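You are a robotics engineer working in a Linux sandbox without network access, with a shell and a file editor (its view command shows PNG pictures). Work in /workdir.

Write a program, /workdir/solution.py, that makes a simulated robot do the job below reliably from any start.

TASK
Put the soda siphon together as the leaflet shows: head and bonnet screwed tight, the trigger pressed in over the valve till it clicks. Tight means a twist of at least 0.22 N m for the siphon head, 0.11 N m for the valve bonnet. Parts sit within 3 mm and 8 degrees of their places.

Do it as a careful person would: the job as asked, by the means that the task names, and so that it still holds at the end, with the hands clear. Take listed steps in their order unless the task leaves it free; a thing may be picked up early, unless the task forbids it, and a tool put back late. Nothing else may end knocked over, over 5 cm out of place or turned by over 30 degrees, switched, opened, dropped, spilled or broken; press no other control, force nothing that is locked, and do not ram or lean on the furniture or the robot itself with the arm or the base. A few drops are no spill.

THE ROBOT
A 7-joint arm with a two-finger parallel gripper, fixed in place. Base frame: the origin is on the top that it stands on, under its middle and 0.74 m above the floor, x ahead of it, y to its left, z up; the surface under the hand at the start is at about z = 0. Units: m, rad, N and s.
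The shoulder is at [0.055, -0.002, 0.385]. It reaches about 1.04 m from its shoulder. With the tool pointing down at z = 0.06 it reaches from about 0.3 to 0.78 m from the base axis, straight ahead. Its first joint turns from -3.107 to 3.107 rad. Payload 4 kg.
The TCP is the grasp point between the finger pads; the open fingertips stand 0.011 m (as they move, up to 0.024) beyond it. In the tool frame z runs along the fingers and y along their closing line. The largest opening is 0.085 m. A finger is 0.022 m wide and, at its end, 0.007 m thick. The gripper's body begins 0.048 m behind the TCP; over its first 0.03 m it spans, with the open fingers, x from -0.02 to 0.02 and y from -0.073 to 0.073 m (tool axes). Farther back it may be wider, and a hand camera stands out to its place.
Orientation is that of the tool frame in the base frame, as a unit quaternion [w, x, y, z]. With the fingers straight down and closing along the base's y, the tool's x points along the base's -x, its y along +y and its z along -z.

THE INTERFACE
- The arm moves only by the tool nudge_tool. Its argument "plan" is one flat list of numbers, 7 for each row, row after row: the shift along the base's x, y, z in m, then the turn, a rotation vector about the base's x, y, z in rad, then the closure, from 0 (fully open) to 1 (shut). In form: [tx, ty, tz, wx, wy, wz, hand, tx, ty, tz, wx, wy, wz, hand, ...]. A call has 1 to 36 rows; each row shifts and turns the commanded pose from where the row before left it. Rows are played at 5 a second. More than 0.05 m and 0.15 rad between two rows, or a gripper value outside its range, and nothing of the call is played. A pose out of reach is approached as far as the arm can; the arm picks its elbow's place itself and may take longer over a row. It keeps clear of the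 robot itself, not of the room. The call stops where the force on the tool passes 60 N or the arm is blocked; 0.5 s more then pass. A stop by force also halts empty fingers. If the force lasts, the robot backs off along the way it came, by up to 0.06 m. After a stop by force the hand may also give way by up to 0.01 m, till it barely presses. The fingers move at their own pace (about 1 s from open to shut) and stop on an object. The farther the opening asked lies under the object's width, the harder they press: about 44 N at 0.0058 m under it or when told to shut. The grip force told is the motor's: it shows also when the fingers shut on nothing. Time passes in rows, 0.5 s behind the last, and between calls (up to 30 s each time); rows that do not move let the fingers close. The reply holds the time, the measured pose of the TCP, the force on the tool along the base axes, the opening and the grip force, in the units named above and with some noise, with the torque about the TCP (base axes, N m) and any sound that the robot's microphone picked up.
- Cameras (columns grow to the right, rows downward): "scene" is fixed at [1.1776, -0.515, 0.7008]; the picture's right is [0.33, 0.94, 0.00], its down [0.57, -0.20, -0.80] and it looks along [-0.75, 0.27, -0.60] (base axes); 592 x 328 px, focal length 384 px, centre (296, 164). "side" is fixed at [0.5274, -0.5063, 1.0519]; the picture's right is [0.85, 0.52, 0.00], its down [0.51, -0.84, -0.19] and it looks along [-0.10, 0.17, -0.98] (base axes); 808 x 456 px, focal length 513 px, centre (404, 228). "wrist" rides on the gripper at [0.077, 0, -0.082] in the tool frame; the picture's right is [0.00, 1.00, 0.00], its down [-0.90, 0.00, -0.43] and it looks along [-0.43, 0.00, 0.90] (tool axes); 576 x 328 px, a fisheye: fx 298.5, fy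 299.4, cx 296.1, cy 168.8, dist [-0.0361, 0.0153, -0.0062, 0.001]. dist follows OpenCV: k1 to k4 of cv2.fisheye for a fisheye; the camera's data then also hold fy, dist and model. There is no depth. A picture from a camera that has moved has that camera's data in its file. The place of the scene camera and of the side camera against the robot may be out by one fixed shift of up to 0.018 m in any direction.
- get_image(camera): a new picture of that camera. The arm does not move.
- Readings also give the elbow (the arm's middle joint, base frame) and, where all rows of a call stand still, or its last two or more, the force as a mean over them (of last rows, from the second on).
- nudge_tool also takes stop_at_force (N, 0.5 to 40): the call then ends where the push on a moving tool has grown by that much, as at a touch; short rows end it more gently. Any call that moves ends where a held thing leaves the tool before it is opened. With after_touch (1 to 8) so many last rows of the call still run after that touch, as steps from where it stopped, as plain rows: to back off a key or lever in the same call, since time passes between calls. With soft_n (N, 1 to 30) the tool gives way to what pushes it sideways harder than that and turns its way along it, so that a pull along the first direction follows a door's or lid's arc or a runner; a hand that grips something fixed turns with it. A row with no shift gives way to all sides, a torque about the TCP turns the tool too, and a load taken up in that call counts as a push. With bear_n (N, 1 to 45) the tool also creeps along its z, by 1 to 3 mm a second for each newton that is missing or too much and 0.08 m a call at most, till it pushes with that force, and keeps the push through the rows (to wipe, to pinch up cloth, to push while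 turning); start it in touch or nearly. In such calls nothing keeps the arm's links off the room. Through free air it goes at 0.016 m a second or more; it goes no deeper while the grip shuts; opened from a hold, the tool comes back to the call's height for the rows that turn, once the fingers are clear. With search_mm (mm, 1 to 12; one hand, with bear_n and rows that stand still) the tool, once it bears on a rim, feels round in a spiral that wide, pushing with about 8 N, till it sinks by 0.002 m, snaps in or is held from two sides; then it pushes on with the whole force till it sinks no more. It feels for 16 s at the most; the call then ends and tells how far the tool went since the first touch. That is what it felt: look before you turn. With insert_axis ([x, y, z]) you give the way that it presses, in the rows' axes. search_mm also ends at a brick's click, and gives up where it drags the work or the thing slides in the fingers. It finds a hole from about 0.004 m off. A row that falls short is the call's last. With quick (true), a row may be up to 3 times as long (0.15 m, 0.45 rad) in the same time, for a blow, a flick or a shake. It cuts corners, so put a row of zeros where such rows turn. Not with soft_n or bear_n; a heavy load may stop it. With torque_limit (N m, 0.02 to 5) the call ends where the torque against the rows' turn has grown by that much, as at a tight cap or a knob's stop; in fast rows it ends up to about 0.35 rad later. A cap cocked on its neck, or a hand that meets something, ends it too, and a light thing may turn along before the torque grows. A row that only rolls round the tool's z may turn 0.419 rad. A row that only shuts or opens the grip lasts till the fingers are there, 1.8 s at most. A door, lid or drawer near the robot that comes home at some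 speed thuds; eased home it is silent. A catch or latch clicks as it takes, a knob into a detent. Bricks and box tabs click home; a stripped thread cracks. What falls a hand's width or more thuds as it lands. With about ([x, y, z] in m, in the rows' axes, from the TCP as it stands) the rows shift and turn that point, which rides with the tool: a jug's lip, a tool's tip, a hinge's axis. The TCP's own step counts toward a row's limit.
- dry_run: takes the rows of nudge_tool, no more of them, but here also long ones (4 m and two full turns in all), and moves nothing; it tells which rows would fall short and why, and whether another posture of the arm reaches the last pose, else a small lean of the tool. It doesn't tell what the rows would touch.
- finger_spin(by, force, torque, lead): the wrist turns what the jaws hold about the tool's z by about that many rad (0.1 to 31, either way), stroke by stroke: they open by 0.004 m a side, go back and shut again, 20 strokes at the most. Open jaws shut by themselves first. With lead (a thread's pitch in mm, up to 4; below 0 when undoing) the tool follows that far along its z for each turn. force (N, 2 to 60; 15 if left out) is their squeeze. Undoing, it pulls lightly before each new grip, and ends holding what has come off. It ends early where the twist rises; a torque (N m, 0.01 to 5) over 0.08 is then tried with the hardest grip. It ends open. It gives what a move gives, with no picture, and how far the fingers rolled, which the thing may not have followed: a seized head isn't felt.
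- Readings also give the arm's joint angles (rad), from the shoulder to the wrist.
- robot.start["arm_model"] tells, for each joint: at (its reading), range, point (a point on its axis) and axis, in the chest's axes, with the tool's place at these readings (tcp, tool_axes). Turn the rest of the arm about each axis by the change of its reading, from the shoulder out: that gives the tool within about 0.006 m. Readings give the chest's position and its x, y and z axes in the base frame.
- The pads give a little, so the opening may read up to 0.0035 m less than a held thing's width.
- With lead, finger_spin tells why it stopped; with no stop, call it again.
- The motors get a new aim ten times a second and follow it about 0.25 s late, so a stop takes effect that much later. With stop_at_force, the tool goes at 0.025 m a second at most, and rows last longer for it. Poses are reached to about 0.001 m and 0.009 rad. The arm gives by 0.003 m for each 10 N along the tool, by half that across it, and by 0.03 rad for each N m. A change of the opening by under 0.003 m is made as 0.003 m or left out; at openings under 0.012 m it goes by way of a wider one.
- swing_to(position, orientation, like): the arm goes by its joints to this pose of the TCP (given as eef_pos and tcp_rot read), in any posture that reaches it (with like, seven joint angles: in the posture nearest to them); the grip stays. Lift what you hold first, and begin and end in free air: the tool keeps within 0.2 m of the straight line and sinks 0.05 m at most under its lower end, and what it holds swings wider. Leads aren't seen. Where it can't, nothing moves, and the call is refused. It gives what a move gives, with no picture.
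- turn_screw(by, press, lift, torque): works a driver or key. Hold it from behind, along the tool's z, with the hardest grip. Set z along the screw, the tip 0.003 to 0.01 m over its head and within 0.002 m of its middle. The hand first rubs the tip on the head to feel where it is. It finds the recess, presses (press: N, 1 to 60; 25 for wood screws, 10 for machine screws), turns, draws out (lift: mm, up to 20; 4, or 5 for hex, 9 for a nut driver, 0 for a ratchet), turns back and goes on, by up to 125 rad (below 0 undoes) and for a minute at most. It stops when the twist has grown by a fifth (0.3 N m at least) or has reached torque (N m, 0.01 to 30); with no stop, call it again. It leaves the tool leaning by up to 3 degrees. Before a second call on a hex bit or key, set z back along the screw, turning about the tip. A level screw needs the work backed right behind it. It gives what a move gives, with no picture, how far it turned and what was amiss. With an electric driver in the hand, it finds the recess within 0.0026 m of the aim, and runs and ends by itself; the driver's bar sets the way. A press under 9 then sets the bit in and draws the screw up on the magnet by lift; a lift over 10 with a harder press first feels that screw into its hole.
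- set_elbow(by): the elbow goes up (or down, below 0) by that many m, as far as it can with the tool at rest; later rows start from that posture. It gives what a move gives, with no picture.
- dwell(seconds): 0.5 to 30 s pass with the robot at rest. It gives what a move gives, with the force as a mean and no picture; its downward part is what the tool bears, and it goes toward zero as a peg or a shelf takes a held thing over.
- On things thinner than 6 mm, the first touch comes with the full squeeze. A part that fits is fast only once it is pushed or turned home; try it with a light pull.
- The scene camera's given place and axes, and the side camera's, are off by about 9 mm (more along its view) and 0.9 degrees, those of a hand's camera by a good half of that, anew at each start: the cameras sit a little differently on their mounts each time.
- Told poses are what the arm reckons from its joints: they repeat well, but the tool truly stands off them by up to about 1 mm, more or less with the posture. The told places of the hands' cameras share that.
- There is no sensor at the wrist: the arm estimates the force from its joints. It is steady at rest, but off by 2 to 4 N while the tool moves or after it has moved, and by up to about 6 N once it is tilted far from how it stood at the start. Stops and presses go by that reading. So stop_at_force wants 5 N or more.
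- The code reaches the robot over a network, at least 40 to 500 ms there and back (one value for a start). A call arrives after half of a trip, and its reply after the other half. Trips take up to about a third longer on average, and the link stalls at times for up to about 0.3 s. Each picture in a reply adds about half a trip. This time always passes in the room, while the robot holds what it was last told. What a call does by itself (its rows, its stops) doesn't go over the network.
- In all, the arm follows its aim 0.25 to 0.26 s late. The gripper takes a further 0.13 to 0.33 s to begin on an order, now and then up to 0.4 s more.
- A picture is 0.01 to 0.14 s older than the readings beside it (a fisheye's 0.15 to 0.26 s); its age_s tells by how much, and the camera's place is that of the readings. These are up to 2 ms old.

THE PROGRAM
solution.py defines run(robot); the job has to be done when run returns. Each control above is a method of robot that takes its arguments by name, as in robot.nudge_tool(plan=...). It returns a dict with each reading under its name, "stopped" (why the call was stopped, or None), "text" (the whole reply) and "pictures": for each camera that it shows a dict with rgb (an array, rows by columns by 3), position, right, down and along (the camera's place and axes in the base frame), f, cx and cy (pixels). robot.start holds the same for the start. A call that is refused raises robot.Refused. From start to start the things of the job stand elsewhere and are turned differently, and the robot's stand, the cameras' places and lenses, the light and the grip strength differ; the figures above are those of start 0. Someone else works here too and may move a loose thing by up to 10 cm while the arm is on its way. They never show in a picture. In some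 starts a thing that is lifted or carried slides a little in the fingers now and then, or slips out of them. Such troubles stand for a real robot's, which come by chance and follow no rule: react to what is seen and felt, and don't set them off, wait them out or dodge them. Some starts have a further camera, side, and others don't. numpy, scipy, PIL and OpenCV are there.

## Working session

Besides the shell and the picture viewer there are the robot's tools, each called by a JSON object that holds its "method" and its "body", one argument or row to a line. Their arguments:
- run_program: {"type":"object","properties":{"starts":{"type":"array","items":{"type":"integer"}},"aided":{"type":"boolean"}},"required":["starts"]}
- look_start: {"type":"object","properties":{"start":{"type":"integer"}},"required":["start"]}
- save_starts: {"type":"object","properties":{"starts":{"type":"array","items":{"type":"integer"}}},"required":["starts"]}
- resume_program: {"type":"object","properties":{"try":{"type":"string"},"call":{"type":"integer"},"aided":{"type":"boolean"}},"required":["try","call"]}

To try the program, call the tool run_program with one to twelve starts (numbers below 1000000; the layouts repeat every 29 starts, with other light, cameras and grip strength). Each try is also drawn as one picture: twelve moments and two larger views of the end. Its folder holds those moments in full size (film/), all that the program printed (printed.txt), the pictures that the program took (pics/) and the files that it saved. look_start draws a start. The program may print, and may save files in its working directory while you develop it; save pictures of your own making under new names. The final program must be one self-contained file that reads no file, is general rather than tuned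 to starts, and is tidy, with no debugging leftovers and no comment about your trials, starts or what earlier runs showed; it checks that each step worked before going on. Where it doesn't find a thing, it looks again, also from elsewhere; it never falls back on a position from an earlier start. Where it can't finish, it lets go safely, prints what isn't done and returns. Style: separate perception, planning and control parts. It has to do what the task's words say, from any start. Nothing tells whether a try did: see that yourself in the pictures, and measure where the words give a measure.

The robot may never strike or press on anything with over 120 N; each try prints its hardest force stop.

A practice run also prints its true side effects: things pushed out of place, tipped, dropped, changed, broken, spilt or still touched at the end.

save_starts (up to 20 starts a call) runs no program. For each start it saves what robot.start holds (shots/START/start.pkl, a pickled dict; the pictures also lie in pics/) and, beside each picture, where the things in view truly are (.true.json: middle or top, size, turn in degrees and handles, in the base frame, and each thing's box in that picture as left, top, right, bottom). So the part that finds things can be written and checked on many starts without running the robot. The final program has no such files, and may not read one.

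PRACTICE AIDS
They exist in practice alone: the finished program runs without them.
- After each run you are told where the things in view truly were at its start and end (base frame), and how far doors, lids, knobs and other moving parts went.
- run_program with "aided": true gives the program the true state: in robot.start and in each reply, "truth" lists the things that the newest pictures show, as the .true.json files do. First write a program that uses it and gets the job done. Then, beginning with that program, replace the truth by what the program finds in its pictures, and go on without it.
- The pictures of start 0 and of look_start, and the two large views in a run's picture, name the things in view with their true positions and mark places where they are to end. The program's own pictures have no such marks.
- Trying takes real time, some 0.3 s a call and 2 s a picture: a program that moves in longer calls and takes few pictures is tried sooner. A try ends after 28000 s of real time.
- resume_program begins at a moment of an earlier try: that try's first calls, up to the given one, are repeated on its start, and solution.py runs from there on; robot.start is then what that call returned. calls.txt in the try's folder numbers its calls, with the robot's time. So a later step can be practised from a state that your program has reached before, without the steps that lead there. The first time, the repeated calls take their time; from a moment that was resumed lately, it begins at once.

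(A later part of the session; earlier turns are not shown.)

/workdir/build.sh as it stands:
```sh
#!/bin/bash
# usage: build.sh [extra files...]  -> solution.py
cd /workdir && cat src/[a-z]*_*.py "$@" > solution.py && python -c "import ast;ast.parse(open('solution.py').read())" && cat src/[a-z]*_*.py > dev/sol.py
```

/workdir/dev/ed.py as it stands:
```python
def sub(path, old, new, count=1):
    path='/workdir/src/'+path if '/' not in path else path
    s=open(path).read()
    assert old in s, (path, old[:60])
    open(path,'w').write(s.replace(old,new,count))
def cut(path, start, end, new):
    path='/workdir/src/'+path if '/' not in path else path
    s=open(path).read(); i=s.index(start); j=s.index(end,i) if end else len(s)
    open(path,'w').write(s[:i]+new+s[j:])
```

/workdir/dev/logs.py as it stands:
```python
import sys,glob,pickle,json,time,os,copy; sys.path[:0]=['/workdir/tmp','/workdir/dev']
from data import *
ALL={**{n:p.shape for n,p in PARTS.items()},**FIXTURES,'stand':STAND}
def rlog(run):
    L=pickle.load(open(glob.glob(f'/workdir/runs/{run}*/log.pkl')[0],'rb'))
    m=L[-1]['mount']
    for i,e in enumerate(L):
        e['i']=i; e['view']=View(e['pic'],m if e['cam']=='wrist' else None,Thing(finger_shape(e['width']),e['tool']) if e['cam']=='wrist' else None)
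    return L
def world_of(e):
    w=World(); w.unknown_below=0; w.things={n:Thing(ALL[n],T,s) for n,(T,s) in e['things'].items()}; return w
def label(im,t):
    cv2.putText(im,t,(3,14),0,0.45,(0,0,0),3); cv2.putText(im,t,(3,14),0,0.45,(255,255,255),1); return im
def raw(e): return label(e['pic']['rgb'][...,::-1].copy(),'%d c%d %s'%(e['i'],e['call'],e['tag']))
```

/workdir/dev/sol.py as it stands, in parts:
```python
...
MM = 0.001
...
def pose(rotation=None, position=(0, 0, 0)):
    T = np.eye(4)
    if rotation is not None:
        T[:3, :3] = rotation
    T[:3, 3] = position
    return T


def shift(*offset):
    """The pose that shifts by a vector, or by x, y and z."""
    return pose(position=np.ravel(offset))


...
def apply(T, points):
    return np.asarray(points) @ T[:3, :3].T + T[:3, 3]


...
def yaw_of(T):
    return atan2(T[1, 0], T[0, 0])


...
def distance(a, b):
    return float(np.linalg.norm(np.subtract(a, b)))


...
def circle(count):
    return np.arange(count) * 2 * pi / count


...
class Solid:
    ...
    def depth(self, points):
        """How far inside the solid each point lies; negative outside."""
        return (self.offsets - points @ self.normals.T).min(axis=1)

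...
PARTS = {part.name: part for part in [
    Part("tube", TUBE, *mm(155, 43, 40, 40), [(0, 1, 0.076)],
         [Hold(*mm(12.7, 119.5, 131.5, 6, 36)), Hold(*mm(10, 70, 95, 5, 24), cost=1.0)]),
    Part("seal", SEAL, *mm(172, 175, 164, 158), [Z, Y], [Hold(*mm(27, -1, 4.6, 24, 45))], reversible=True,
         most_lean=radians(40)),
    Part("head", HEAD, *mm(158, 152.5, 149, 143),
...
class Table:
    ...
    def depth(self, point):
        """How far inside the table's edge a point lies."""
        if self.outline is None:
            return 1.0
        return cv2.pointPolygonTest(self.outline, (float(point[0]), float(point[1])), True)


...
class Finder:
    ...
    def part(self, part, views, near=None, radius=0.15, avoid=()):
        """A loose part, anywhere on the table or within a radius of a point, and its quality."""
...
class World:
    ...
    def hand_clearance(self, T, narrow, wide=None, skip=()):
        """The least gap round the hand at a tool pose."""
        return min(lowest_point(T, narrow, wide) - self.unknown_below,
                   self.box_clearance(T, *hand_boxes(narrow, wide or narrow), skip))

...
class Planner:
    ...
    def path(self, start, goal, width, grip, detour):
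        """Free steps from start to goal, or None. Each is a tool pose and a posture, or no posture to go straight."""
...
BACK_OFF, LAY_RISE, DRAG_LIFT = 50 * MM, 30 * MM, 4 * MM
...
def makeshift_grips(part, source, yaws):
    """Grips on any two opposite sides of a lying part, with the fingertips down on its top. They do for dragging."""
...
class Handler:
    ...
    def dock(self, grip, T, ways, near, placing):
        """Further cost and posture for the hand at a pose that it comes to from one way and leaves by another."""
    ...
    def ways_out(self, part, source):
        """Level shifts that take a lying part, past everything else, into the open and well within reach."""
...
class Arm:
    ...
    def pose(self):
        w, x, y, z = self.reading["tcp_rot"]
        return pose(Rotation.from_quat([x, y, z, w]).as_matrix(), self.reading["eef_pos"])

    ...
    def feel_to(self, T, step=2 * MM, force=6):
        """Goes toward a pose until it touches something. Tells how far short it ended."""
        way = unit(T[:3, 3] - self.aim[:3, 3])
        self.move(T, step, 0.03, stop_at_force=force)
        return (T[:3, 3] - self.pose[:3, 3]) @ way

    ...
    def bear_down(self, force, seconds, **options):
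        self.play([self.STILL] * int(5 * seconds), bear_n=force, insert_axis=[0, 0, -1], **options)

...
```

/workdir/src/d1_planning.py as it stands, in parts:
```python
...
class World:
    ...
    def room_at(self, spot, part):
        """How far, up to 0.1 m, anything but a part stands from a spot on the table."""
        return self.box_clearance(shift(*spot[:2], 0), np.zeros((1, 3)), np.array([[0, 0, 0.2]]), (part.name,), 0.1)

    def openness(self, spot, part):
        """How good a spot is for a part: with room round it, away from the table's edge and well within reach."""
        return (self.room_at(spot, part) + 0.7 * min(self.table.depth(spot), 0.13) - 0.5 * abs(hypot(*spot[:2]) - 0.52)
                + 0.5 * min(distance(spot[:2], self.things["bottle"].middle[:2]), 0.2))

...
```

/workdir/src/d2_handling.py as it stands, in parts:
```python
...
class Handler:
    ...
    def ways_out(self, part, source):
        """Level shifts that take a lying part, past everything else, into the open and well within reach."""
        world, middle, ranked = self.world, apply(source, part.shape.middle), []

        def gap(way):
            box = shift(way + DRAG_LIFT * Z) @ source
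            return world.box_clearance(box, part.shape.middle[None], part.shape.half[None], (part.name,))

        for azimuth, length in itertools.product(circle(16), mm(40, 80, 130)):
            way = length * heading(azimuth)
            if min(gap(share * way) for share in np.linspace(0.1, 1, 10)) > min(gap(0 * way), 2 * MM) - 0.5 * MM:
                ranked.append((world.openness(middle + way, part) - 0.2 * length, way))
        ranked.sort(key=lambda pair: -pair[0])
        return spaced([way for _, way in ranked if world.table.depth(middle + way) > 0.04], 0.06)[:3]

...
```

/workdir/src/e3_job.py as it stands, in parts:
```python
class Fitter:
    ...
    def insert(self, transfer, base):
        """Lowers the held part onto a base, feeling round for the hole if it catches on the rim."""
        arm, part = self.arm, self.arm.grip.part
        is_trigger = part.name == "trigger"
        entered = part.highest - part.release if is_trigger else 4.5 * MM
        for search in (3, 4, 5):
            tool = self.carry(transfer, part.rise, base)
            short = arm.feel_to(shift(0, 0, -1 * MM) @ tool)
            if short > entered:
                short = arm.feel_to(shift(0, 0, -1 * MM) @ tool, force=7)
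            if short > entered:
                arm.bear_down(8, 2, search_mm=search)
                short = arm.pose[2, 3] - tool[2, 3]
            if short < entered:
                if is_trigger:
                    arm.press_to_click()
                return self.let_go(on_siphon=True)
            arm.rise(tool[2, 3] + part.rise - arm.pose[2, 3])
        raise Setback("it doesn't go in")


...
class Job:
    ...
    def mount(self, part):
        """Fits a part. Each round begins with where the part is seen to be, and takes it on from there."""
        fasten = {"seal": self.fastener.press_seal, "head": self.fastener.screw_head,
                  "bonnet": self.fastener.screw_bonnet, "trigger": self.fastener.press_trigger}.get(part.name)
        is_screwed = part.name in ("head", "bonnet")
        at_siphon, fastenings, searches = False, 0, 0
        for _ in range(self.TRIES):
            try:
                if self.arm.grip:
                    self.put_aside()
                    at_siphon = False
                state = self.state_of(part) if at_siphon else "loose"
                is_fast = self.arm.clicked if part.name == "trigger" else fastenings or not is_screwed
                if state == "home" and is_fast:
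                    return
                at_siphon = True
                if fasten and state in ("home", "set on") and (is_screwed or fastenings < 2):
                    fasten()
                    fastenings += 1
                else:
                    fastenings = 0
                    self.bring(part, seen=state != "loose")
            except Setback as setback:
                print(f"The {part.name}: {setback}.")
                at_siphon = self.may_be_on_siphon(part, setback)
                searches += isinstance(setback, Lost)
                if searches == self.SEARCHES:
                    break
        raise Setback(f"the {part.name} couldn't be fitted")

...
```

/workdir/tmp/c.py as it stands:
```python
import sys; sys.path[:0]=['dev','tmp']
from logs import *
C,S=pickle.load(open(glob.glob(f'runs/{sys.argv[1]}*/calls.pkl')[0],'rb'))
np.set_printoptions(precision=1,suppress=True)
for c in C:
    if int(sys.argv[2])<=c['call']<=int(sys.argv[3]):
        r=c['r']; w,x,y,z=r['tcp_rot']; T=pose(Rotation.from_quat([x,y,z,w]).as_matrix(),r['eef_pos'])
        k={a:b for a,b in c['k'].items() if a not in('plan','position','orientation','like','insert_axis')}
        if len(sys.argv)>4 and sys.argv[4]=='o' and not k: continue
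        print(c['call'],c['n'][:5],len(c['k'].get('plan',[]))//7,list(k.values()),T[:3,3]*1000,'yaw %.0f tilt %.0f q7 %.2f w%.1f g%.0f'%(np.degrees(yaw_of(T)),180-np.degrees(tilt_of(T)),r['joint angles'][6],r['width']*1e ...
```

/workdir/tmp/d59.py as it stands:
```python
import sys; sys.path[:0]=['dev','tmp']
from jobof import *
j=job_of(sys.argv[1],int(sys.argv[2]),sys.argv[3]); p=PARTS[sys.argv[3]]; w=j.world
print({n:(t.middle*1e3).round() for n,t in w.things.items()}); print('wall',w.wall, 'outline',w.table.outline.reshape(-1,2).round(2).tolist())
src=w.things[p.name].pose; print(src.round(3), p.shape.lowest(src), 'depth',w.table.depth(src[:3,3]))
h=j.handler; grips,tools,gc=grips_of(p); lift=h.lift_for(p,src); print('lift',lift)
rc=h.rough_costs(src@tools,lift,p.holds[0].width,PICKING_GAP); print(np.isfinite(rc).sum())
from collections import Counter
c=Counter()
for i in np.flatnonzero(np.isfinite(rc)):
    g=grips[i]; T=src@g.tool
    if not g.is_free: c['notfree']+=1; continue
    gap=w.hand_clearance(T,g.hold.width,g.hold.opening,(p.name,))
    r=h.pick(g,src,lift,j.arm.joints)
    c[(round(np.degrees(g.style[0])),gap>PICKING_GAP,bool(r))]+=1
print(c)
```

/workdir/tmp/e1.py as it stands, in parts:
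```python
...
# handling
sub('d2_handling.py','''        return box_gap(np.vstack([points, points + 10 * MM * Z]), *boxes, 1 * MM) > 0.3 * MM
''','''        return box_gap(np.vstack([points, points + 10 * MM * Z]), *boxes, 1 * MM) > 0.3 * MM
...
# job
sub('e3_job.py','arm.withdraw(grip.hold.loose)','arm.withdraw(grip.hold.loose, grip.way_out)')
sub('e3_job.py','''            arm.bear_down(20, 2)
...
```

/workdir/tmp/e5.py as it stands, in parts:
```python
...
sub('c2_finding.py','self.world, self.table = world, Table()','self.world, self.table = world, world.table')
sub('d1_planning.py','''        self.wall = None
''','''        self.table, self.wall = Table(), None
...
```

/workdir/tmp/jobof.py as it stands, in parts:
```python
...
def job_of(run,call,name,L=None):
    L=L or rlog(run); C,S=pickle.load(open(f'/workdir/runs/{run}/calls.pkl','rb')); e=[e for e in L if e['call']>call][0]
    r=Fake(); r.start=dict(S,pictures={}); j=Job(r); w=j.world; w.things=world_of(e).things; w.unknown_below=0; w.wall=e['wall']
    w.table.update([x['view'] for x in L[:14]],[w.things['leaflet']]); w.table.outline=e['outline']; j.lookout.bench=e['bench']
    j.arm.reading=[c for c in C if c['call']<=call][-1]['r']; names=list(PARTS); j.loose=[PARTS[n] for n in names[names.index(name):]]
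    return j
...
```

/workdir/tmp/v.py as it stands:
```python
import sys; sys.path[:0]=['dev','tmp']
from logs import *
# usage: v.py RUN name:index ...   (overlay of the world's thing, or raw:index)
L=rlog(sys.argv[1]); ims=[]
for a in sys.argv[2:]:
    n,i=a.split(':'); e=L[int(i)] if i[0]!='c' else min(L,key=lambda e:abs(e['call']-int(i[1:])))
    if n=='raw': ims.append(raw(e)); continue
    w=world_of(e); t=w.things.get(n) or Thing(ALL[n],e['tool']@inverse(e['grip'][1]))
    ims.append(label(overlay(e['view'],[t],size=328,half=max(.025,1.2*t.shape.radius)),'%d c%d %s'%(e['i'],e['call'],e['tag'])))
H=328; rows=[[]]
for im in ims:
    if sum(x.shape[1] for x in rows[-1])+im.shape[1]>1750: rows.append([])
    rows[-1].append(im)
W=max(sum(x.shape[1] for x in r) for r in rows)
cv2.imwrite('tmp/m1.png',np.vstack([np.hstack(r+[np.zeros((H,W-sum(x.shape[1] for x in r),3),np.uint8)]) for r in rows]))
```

```bash
cd /workdir && grep -n "" runs/039_start54/trace.txt | awk -F: '/locate trigger/ && !s {s=1} s' | cut -c1-200 | sed -n 1,30p; OMP_NUM_THREADS=1 python tmp/d59.py 039_start54 470 trigger
```

```text
122:[369 910s] locate trigger at [579.8 335.8   6.5]
123:[369 910s] transfer trigger a80 back4 up0 tilt10 g0.2 c2.5
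124:[374 918s] confirm q1.51 err[ 1.9  1.2 -0.5] tilt 90/90 yaw -151/-151
125:[378 925s] pick w7.9 f34
126:[381 940s] INJECTED drop trigger [510.1 191.3 369.8]
127:[382 942s] SETBACK in insert it slipped out of the fingers
128:[383 949s]     inspect:trigger swing  [497.7 199.5 301.2] F [-0.8, -0.3, 0.1] tz 0.02 w20.0 ['heard: thud, thud']
129:[386 951s] on_siphon trigger q-0.76 NONE
130:[391 972s] on_siphon trigger q-0.76 NONE
131:[391 972s] state_of trigger loose
132:[391 972s] note trigger q-1.00 n0 -
133:[395 984s] note trigger q1.45 n2 err[ 1.  -1.9 -0.5] tilt 90/90 yaw 128/129
134:[403 1004s] note trigger q1.41 n2 err[ 0.5 -1.4 -0.5] tilt 90/90 yaw 128/129
135:[403 1004s] locate trigger at [574.5 107.6   6.5]
136:[403 1004s] transfer trigger NONE
137:[403 1004s] stopover NONE cpu 5
138:[403 1004s] dragging NONE
139:[403 1004s] SETBACK in bring no way was found to take it
140:[412 1032s] note trigger q1.45 n2 err[ 0.7 -1.3 -0.5] tilt 90/90 yaw 128/129
141:[412 1032s] locate trigger at [574.7 107.7   6.5]
142:[412 1032s] transfer trigger NONE
143:[412 1032s] stopover NONE
144:[412 1032s] dragging NONE
145:[412 1032s] SETBACK in bring no way was found to take it
146:[421 1059s] note trigger q1.38 n2 err[ 1.1 -1.9 -0.5] tilt 90/90 yaw 128/129
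147:[421 1059s] locate trigger at [575.1 107.1   6.5]
148:[421 1059s] transfer trigger NONE
149:[421 1059s] stopover NONE
150:[421 1059s] dragging NONE
151:[421 1059s] SETBACK in bring no way was found to take it
{'stand': array([ -7.,  67., 210.]), 'bottle': array([550., 190.,  82.]), 'holder': array([550., 190.,   7.]), 'leaflet': array([668., -55., 134.]), 'pin board': array([310., 150.,  17.]), 'tube board': array([732., 173.,  36.]), 'tube': array([550., 190., 106.]), 'seal': array([551., 190., 161.]), 'head': array([559., 196., 171.]), 'stem': array([549., 190., 200.]), 'spring': array([549., 190., 196.]), 'bonnet': array([549., 190., 203.]), 'trigger': array([575., 107.,   7.])}
wall (array([-0., -1.,  0.]), np.float64(0.27000001072883606)) outline [[1.2000000476837158, 0.28999999165534973], [1.190000057220459, 0.3700000047683716], [1.1799999475479126, 0.41999998688697815], [1.1200000047683716, 0.4300000071525574], [0.7699999809265137, 0.4399999976158142], [0.05999999865889549, 0.4399999976158142], [-0.07999999821186066, 0.4300000071525574], [-0.09000000357627869, 0.3400000035762787], [-0.09000000357627869, 0.25999999046325684], [-0.07999999821186066, -0.25999999046325684], [-0.07999999821186066, -0.25999999046325684], [0.07999999821186066, -0.27000001072883606], [0.30000001192092896, -0.27000001072883606], [1.1799999475479126, -0.25999999046325684], [1.1799999475479126, -0.25999999046325684], [1.190000057220459, -0.12999999523162842], [1.2000000476837158, 0.2800000011920929]]
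[[-0.62 -0.   -0.79  0.59]
 [ 0.79 -0.   -0.62  0.13]
 [ 0.   -1.    0.    0.01]
 [ 0.    0.    0.    1.  ]] 7.025630077706069e-17 depth 0.30733251571655273
lift 0.14
218
Counter({'notfree': 52, (90, np.False_, False): 42, (80, np.False_, False): 24, (72, np.False_, False): 22, (108, np.False_, False): 20, (66, np.False_, False): 18, (100, np.False_, False): 18, (60, np.False_, False): 10, (120, np.False_, False): 10, (66, True, False): 2})
```

```bash
cd /workdir && ls runs/039_start59 && grep -l "not set down" -r runs --include=*.txt --include=*.json | head; grep -H "left the tool" runs/0[23]*/trace.txt | cut -c1-210
```

```text
calls.pkl
calls.txt
film
film.png
log.pkl
pics
printed.txt
solution.py
trace.txt
runs/029_start2/trace.txt:[73 182s]     insert swing  [ 241.4 -400.8  211.9] F [-0.3, -0.4, 0.5] tz -0.05 w23.2 ['heard: thud', 'stopped: the held thing left the tool']
runs/029_start4/trace.txt:[319 813s]     inspect:trigger swing  [ 465.6 -302.9  279.9] F [0.6, -3.1, 5.0] tz 0.24 w12.4 ['stopped: the held thing left the tool']
runs/029_start5/trace.txt:[206 473s]     insert swing  [491.3 -77.4 320. ] F [-0.7, 0.2, 0.5] tz 0.02 w0.0 ['heard: thud', 'stopped: the held thing left the tool']
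runs/030_start7/trace.txt:[106 260s]     insert swing  [ 416.8 -744.2  341. ] F [0.4, -0.9, -0.7] tz -0.1 w32.8 ['heard: thud', 'stopped: the held thing left the tool']
runs/031_start16/trace.txt:[73 191s]     insert swing  [ 273.7 -289.6  146.6] F [1.2, 1.5, 0.2] tz -0.02 w23.7 ['heard: thud', 'stopped: the held thing left the tool']
runs/031_start16/trace.txt:[138 321s]     pick nudge  [ 325.6 -636.1   61.4] F [0.5, -0.5, -0.7] tz 0.03 w30.0 ['stopped in row 4: the held thing left the tool']
runs/031_start16/trace.txt:[280 626s]     pick nudge  [ 381.1 -604.7   67. ] F [0.5, 0.9, -1.5] tz -0.06 w6.9 ['stopped in row 4: the held thing left the tool']
runs/031_start7/trace.txt:[114 282s]     insert swing  [ 421.1 -736.9  163.8] F [-0.9, -1.2, 2.4] tz 0.06 w33.3 ['stopped: the held thing left the tool']
runs/032_start21/trace.txt:[261 545s]     insert swing  [ 693.5 -360.1  120.1] F [-0.1, 0.9, -0.3] tz -0.18 w23.2 ['heard: thud', 'stopped: the held thing left the tool']
runs/032_start23/trace.txt:[70 176s]     insert swing  [ 301.7 -212.7  147.7] F [-0.9, -0.5, -2.3] tz -0.07 w23.7 ['stopped: the held thing left the tool']
runs/032_start28/trace.txt:[70 171s]     insert swing  [ 160.6 -371.6  136.2] F [-1.0, 1.6, -1.2] tz -0.15 w24.0 ['heard: thud', 'stopped: the held thing left the tool']
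runs/032_start28/trace.txt:[227 527s]     insert swing  [ 374.1 -697.5  172.6] F [0.7, 0.8, -0.4] tz -0.19 w33.2 ['heard: thud', 'stopped: the held thing left the tool']
runs/032_start28/trace.txt:[424 930s]     pick nudge  [ 167.2 -542.2   57.7] F [0.8, 1.5, -1.3] tz -0.22 w20.8 ['stopped in row 4: the held thing left the tool']
runs/032_start8/trace.txt:[323 807s]     insert swing  [ 605.6 -336.7  120. ] F [1.0, 1.3, -0.6] tz -0.09 w0.0 ['heard: thud, thud', 'stopped: the held thing left the tool']
runs/033_start28/trace.txt:[338 826s]     insert swing  [ 479.2 -545.3  269.8] F [0.0, 2.2, -0.3] tz -0.15 w0.0 ['heard: thud', 'stopped: the held thing left the tool']
runs/033_start31/trace.txt:[48 141s]     insert nudge stop_a=6 [ 297.5 -484.5  211.9] F [-1.9, 0.9, 2.5] tz 0.0 w5.5 ['stopped in row 27: the held thing left the tool']
runs/033_start31/trace.txt:[212 500s]     insert swing  [  67.1 -419.   159.4] F [0.7, -1.6, 0.0] tz -0.11 w0.0 ['stopped: the held thing left the tool']
runs/033_start31/trace.txt:[234 547s]     pick nudge  [  67.2 -353.6   54.5] F [1.0, 0.2, 1.3] tz 0.04 w0.0 ['stopped in row 3: the held thing left the tool']
runs/033_start7/trace.txt:[227 550s]     locate:stem swing  [ 134.1 -262.2   93.6] F [-1.5, -0.8, 1.4] tz 0.02 w0.0 ['stopped: the held thing left the tool']
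runs/035_start39/trace.txt:[226 507s]     insert swing  [ 595.1 -312.9  206.6] F [-0.8, 0.0, 0.7] tz 0.12 w9.2 ['heard: thud', 'stopped: the held thing left the tool']
runs/035_start44/trace.txt:[218 501s]     insert swing  [ 531.4 -380.8  154.7] F [2.0, -1.3, -0.9] tz 0.27 w12.0 ['heard: thud', 'stopped: the held thing left the tool']
runs/037_start44/trace.txt:[87 720s]     insert swing  [ 416.4 -231.7  196.2] F [4.1, 0.7, 1.2] tz 0.49 w10.4 ['heard: thud', 'stopped: the held thing left the tool']
runs/038_start56/trace.txt:[41 122s]     pick nudge  [ 141.9 -252.1  212.8] F [-0.4, 0.8, -0.8] tz -0.19 w5.6 ['stopped in row 7: the held thing left the tool']
runs/039_start59/trace.txt:[102 242s]     pick nudge  [583.2 -48.2  61.1] F [-0.2, -1.9, -0.8] tz -0.13 w29.9 ['stopped in row 4: the held thing left the tool']
runs/039_start59/trace.txt:[247 557s]     insert swing  [ 267.9 -143.1  119.9] F [0.0, -0.8, -1.2] tz -0.09 w0.0 ['heard: thud', 'stopped: the held thing left the tool']
runs/039_start59/trace.txt:[1008 2127s]     drag nudge stop_a=8 [297.7  28.2  30.8] F [0.0, -2.1, -0.7] tz -0.3 w4.4 ['stopped in row 8: the held thing left the tool']
runs/039_start59/trace.txt:[1370 2873s]     drag nudge stop_a=8 [308.6   2.3  31.3] F [1.2, -1.8, 2.0] tz -0.26 w9.5 ['stopped in row 8: the held thing left the tool']
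runs/039_start59/trace.txt:[1589 3335s]     pick nudge  [ 650.4 -116.8   51.9] F [0.3, 0.3, -1.7] tz -0.16 w20.7 ['stopped in row 4: the held thing left the tool']
runs/039_start62/trace.txt:[288 795s]     pick nudge  [ 421.9 -213.6   26.5] F [0.2, -0.8, 1.3] tz 0.24 w31.4 ['stopped in row 1: the held thing left the tool']
runs/039_start62/trace.txt:[394 1067s]     pick nudge  [ 420.5 -212.9   26. ] F [0.4, -0.8, 2.2] tz 0.4 w25.3 ['stopped in row 1: the held thing left the tool']
runs/039_start62/trace.txt:[443 1181s]     pick nudge  [ 386.8 -214.1   25.4] F [-0.3, -0.9, 1.7] tz 0.42 w25.3 ['stopped in row 1: the held thing left the tool']
runs/039_start62/trace.txt:[571 1495s]     insert swing  [ 536.9 -334.   230.7] F [-0.2, -0.5, 0.6] tz 0.25 w0.0 ['heard: thud', 'stopped: the held thing left the tool']
```

```bash
cd /workdir && cut -c1-200 runs/039_start59/trace.txt | sed -n 22,30p; python tmp/c.py 039_start59 98 103;  python tmp/c.py 039_start59 1585 1590; grep -n "INJECTED\|slipped" runs/039_start59/trace.txt | cut -c1-150
```

```text
[79 196s] drift bottle [ 0.2 -0.1  0. ]
[86 210s] on_siphon seal q1.44 off [-0.2 -0.6  0.5] err[ 0.5 -0.  -0.2] tilt 0/0
[86 210s] state_of seal home
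[93 223s] note head q1.63 n2 err[-0.1 -0.3  0.6] tilt 99/100 yaw 71/71
[93 223s] locate head at [600.9 -43.3  16.6]
[93 223s] transfer head a90 back-8 up0 tilt10 g-0.3 c2.1
[98 234s] confirm q1.62 err[ 0.2 -0.7  0.6] tilt 99/100 yaw 71/71
[102 242s]     pick nudge  [583.2 -48.2  61.1] F [-0.2, -1.9, -0.8] tz -0.13 w29.9 ['stopped in row 4: the held thing left the tool']
[102 242s] SETBACK in pick it slipped out of the fingers
99 nudge 2 [] [589.2 -51.7  69.6] yaw -21 tilt 9 q7 -0.21 w56.8 g0 [0.0, -1.2, 0.3] 0.02 
100 nudge 10 [6] [583.3 -49.   30.5] yaw -21 tilt 9 q7 -0.21 w56.8 g0 [-0.5, -1.0, 0.3] -0.08 
101 nudge 1 [] [583.4 -48.8  30.7] yaw -21 tilt 9 q7 -0.21 w40.5 g39 [0.0, -0.7, 0.4] -0.07 
102 nudge 4 [] [583.2 -48.2  61.1] yaw -21 tilt 9 q7 -0.21 w29.9 g0 [-0.2, -1.9, -0.8] -0.13 stopped in row 4: the held thi
103 swing 0 [] [582.4 -48.4 120.6] yaw -21 tilt 9 q7 -0.22 w33.2 g0 [-0.3, -1.7, -1.2] -0.11 
1586 nudge 2 [] [ 636.1 -149.2   42.3] yaw 66 tilt 60 q7 2.47 w49.6 g0 [0.9, -1.1, -0.7] 0.07 
1587 nudge 10 [6] [ 650.2 -116.4   22. ] yaw 66 tilt 60 q7 2.48 w49.6 g0 [-0.5, -1.8, -0.7] -0.08 
1588 nudge 1 [] [ 650.6 -116.8   22. ] yaw 67 tilt 60 q7 2.48 w31.6 g39 [-0.6, -1.6, -0.8] -0.11 
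1589 nudge 4 [] [ 650.4 -116.8   51.9] yaw 67 tilt 60 q7 2.46 w20.7 g0 [0.3, 0.3, -1.7] -0.16 stopped in row 4: the held thi
1590 swing 0 [] [ 650.8 -117.1  120.9] yaw 67 tilt 59 q7 2.40 w24.0 g0 [-0.6, -2.3, -2.0] -0.08 
17:[71 182s] INJECTED drop seal [ 499.3 -141.1  270.1]
19:[72 184s] SETBACK in insert it slipped out of the fingers
30:[102 242s] SETBACK in pick it slipped out of the fingers
37:[124 285s] INJECTED drop head [573.4 -43.4 220.2]
39:[125 286s] SETBACK in insert it slipped out of the fingers
72:[247 557s] SETBACK in insert it slipped out of the fingers
345:[1008 2127s] SETBACK in drag it slipped out of the fingers
471:[1370 2873s] SETBACK in drag it slipped out of the fingers
477:[1390 2915s] INJECTED drop spring [458.4 -53.9 194.1]
479:[1391 2916s] SETBACK in insert it slipped out of the fingers
540:[1566 3284s] INJECTED drop bonnet [ 630.8 -198.2  216.8]
542:[1567 3286s] SETBACK in insert it slipped out of the fingers
550:[1589 3335s] SETBACK in pick it slipped out of the fingers
583:[1688 3646s] INJECTED drop trigger [ 605.  -257.2   77. ]
584:[1689 3647s] SETBACK in lay_down it slipped out of the fingers
```

```bash
cd /workdir && cat > tmp/d54.py <<'EOF'
import sys; sys.path[:0]=['dev','tmp']
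from jobof import *
j=job_of(sys.argv[1],int(sys.argv[2]),sys.argv[3]); part=p=PARTS[sys.argv[3]]; w=j.world
source=src=w.things[p.name].pose; h=self=j.handler; near=j.arm.joints
print('ways',h.ways_out(p,src))
middle = apply(source, part.shape.middle)
neighbour = min((thing for name, thing in self.world.things.items() if name != part.name),
                key=lambda thing: np.linalg.norm(apply(thing.pose, thing.shape.points) - middle, axis=1).min())
yaws = np.r_[yaw_of(neighbour.pose) + circle(24), atan2(source[1, 2], source[0, 2]) + circle(4)]
grips = list(makeshift_grips(part, source, yaws)); print(len(grips))
from collections import Counter
c=Counter()
for g in grips:
    T=src@g.tool
    gap=w.hand_clearance(T,g.hold.width,g.hold.opening,(p.name,))
    d=h.dock(g,T,[T@shift(0,0,-BACK_OFF)],near,False)
    c[(round(np.degrees(g.style[0])),bool(gap>0),bool(g.is_free),bool(d))]+=1
print(c)
EOF
OMP_NUM_THREADS=1 python tmp/d54.py 039_start54 403 trigger; python tmp/v.py 039_start54 trigger:c403 trigger:c400
```

```text
ways [array([-0.08,  0.  ,  0.  ]), array([-0.12,  0.05,  0.  ]), array([ 0.04, -0.02,  0.  ])]
2350
Counter({(-10, False, True, False): 232, (0, False, True, False): 231, (20, False, True, False): 231, (-20, False, True, False): 229, (10, False, True, False): 222, (-60, False, True, False): 214, (-45, False, True, False): 202, (60, False, True, False): 202, (32, False, True, False): 196, (-32, False, True, False): 194, (45, False, True, False): 190, (10, True, True, True): 3, (-32, True, True, False): 1, (-20, True, True, False): 1, (32, True, True, False): 1, (20, True, True, False): 1})
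```

View /workdir/runs/039_start54/film.png

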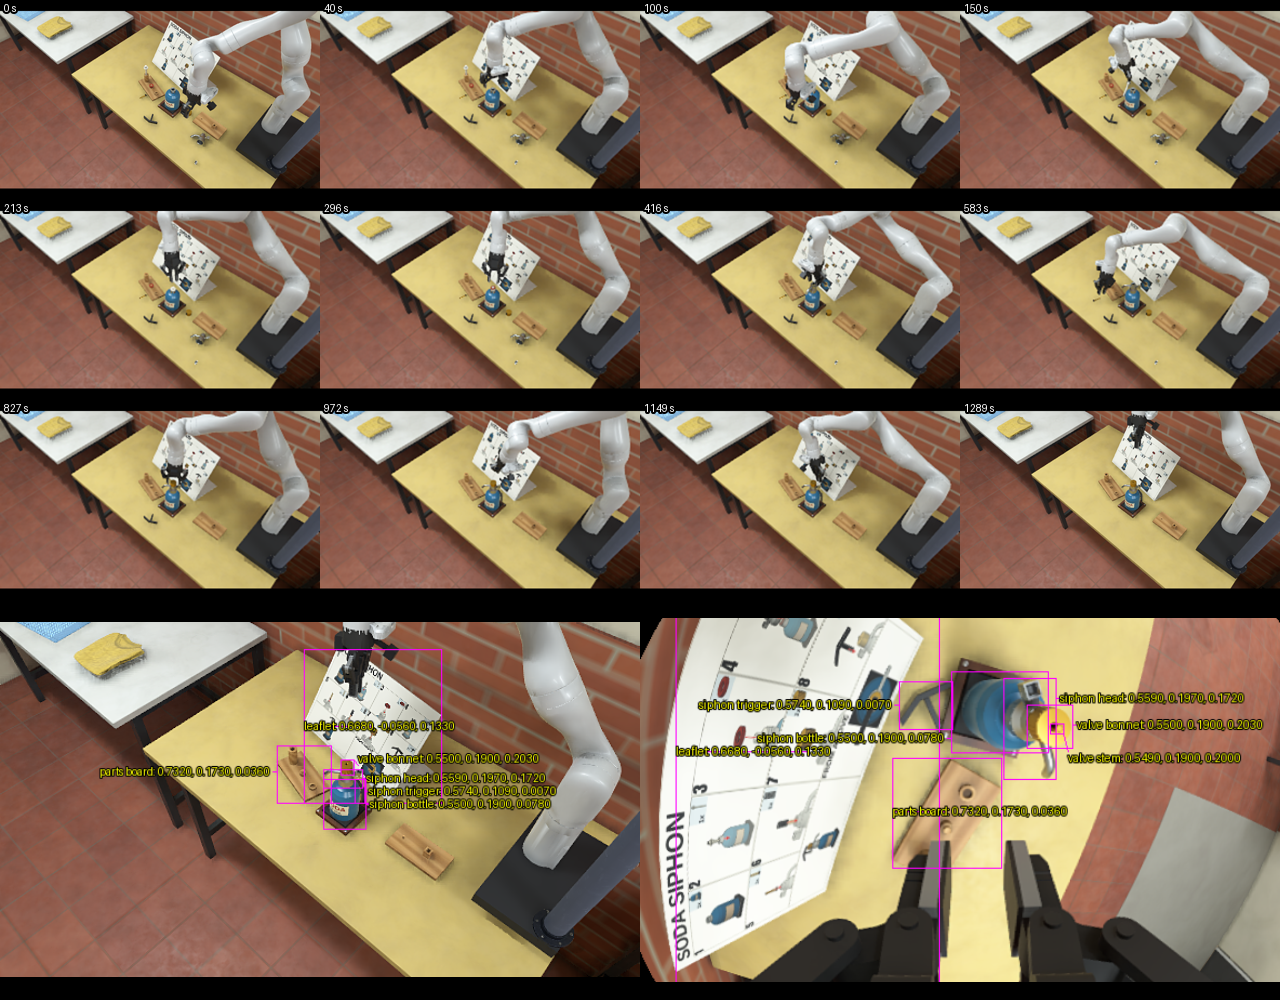

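```bash
cd /workdir && grep -n -B8 -A8 "met something" runs/039_start65/trace.txt | cut -c1-200; grep -n -B8 -A12 "no way was" runs/039_start66/trace.txt | cut -c1-200; grep -c "" runs/039_*/trace.txt; grep -h "state_of" runs/039_start{46,49,57,61,62,65,66}/trace.txt | grep -v "home\|set on"
```

```text
102-[340 810s]     insert nudge bear_n=8,search=3 [ 254.5 -452.3  225.5] F [-0.8, 0.5, 0.6] tz 0.07 w11.6 ['the tool went since the first touch: [-0.0013, 0.001, -0.0338]', 'stopped in row 10: it sank
103-[342 813s] insert z187.7
104-[348 825s] state_of spring home
105-[356 841s] note bonnet q1.51 n2 err[ 0.3 -0.4 -0.1] tilt 0/0
106-[356 841s] locate bonnet at [ 155.3 -555.4   10.9]
107-[356 841s] transfer bonnet a0 back0 up0 tilt0 g0.0 c0.3
108-[361 847s] confirm q1.42 err[ 0.1 -0.3 -0.1] tilt 0/0
109-[363 850s]     pick nudge stop_a=6 [ 155.6 -556.3   61.4] F [0.3, 0.8, -0.7] tz -0.15 w50.0 ['stopped in row 3: force']
110:[364 852s] SETBACK in pick the fingers met something on their way to it
111-[372 867s] note bonnet q1.51 n2 err[ 0.2 -0.4 -0.1] tilt 0/0
112-[372 867s] locate bonnet at [ 155.2 -555.4   10.9]
113-[372 867s] transfer bonnet a0 back0 up0 tilt0 g0.0 c0.4
114-[376 872s] confirm q1.52 err[ 0.5 -0.6 -0.1] tilt 0/0
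115-[380 879s] pick w31.6 f23
116-[382 888s] INJECTED drop bonnet [ 254.1 -452.6  320.2]
117-[383 889s]     insert nudge  [ 254.1 -452.7  320.2] F [-1.7, -0.2, -2.0] tz -0.09 w44.0 ['heard: thud']
118-[383 889s] SETBACK in insert it slipped out of the fingers
90-[282 665s] note spring q0.99 n1 err[ 20.6 -49.9  -6.2] tilt 90/0
91-[291 683s] note spring q0.86 n2 err[ 46.2 -28.4  -5. ] tilt 95/0
92-[296 699s] note spring q0.79 n3 err[ 19.7 -50.8  -5. ] tilt 89/0
93-[296 699s] note trigger q1.34 n2 err[-1.1 -1.2 -0.5] tilt 90/90 yaw 54/54
94-[296 699s] locate spring at [ 595.7 -350.8    7. ] cpu 8
95-[296 699s] transfer spring NONE
96-[296 699s] stopover NONE
97-[296 699s] dragging NONE
98:[296 699s] SETBACK in bring no way was found to take it
99-[302 728s] note spring q1.67 n2 err[ 0.3  1.8 -0.3] tilt 0/0
100-[310 746s] note spring q1.60 n2 err[ 0.4 -0.5  0.9] tilt 4/0
101-[310 746s] locate spring at [ 576.4 -300.5   12.9] cpu 8
102-[310 746s] transfer spring a15 back0 up0 tilt11 g0.4 c1.4
103-[315 755s] confirm q1.60 err[ 0.1 -0.4  0.9] tilt 4/0
104-[319 762s] pick w11.5 f18
105-[323 773s] held spring moved [-0.2  0.3  0.5] rot [-0.2 -2.7  0.1] e0.62 err[0.3 0.4 0.7] tilt 3/4
106-[323 773s] drift head [ 0.3 -0.5  0. ]
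107-[325 775s] held spring moved [-0.2  0.   0.2] rot [-0.1 -0.9  0. ] e0.64 err[0.1 0.4 0.1] tilt 1/1
108-[325 775s] drift head [-0.  -0.4  0. ]
109-[329 784s] insert z188.9
110-[335 797s] state_of spring home
runs/039_start46/trace.txt:156
runs/039_start49/trace.txt:157
runs/039_start54/trace.txt:199
runs/039_start57/trace.txt:127
runs/039_start59/trace.txt:597
runs/039_start60/trace.txt:165
runs/039_start61/trace.txt:130
runs/039_start62/trace.txt:285
runs/039_start63/trace.txt:126
runs/039_start64/trace.txt:70
runs/039_start65/trace.txt:150
runs/039_start66/trace.txt:141
[125 326s] state_of head loose cpu 16
[352 960s] state_of trigger loose
[346 941s] state_of trigger loose
[241 597s] state_of stem loose
[117 283s] state_of head loose cpu 15
```

```bash
cd /workdir && PYTHONPATH=dev python - <<'EOF'
from ed import *
sub('d1_planning.py','''        return (self.room_at(spot, part) + 0.7 * min(self.table.depth(spot), 0.13) - 0.5 * abs(hypot(*spot[:2]) - 0.52)
                + 0.5 * min(distance(spot[:2], self.things["bottle"].middle[:2]), 0.2))''','''        stretch = abs(hypot(*spot[:2]) - 0.53)
        return (self.room_at(spot, part) + 0.5 * min(distance(spot[:2], self.things["bottle"].middle[:2]), 0.2)
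                + 0.7 * min(self.table.depth(spot), 0.13) - 0.5 * stretch - 2 * max(0, stretch - 0.17))''')
sub('d2_handling.py','''if world.table.depth(middle + way) > 0.04], 0.06)[:3]''','''if world.table.depth(middle + way) > 0.04], 0.025)[:12]''')
sub('e3_job.py','''                arm.bear_down(8, 2, search_mm=search)
                short = arm.pose[2, 3] - tool[2, 3]
''','''                arm.bear_down(8, 2, search_mm=search)
                left = arm.pose[2, 3] - tool[2, 3]
                short = arm.feel_to(shift(0, 0, -1 * MM) @ tool) if entered < left < short - 10 * MM else left
''')
sub('e3_job.py','''    except Setback as setback:
        print(f"Not finished: {setback}. Still''','''    except Exception as trouble:
        print(f"Not finished: {trouble}. Still''')
EOF
./build.sh && export OMP_NUM_THREADS=1 && (python tmp/jobof.py 039_start54 403 trigger; python tmp/jobof.py 039_start59 308 stem; python tmp/jobof.py 039_start59 261 stem; python tmp/jobof.py 039_start62 251 seal)
```

```text
drag h9 a10 b5800 u0 t10/10 g0.6 c1.6 -> [673. 128.] up [ 0. -1.  0.] yaw 128 7s
lay_down h0 a90 b0 u0 t0/0 g0.0 c4.5 -> [399. 281.] up [-0. -1.  0.] yaw -0 4s
h0 a60 b8 u0 t30/60 g1.3 c3.6 -> [523. 173.] up [0. 0. 1.] yaw 32 1s
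drag h9 a-32 b5300 u0 t32/32 g0.0 c0.5 -> [359.  42.] up [ 0.   1.  -0.1] yaw -168 3s
drag h9 a-32 b5300 u0 t32/32 g0.0 c0.8 -> [344.   5.] up [ 0.   1.  -0.1] yaw -168 6s
h0 a90 b4 u0 t4/90 g0.2 c4.1 -> [ 500. -140.] up [0. 0. 1.] yaw 128 0s
drag h9 a-32 b5500 u0 t32/32 g0.0 c0.6 -> [342.  27.] up [ 0.   1.  -0.1] yaw -166 3s
h0 a100 b4 u0 t6/100 g0.5 c5.4 -> [ 500. -140.] up [0. 0. 1.] yaw 128 2s
drag h9 a-10 b2900 u0 t10/10 g0.9 c3.0 -> [ 427. -344.] up [0. 0. 1.] yaw -13 5s
h0 a0 b0 u2 t0/0 g0.8 c1.4 -> [ 500. -240.] up [0. 0. 1.] yaw 2 0s
```

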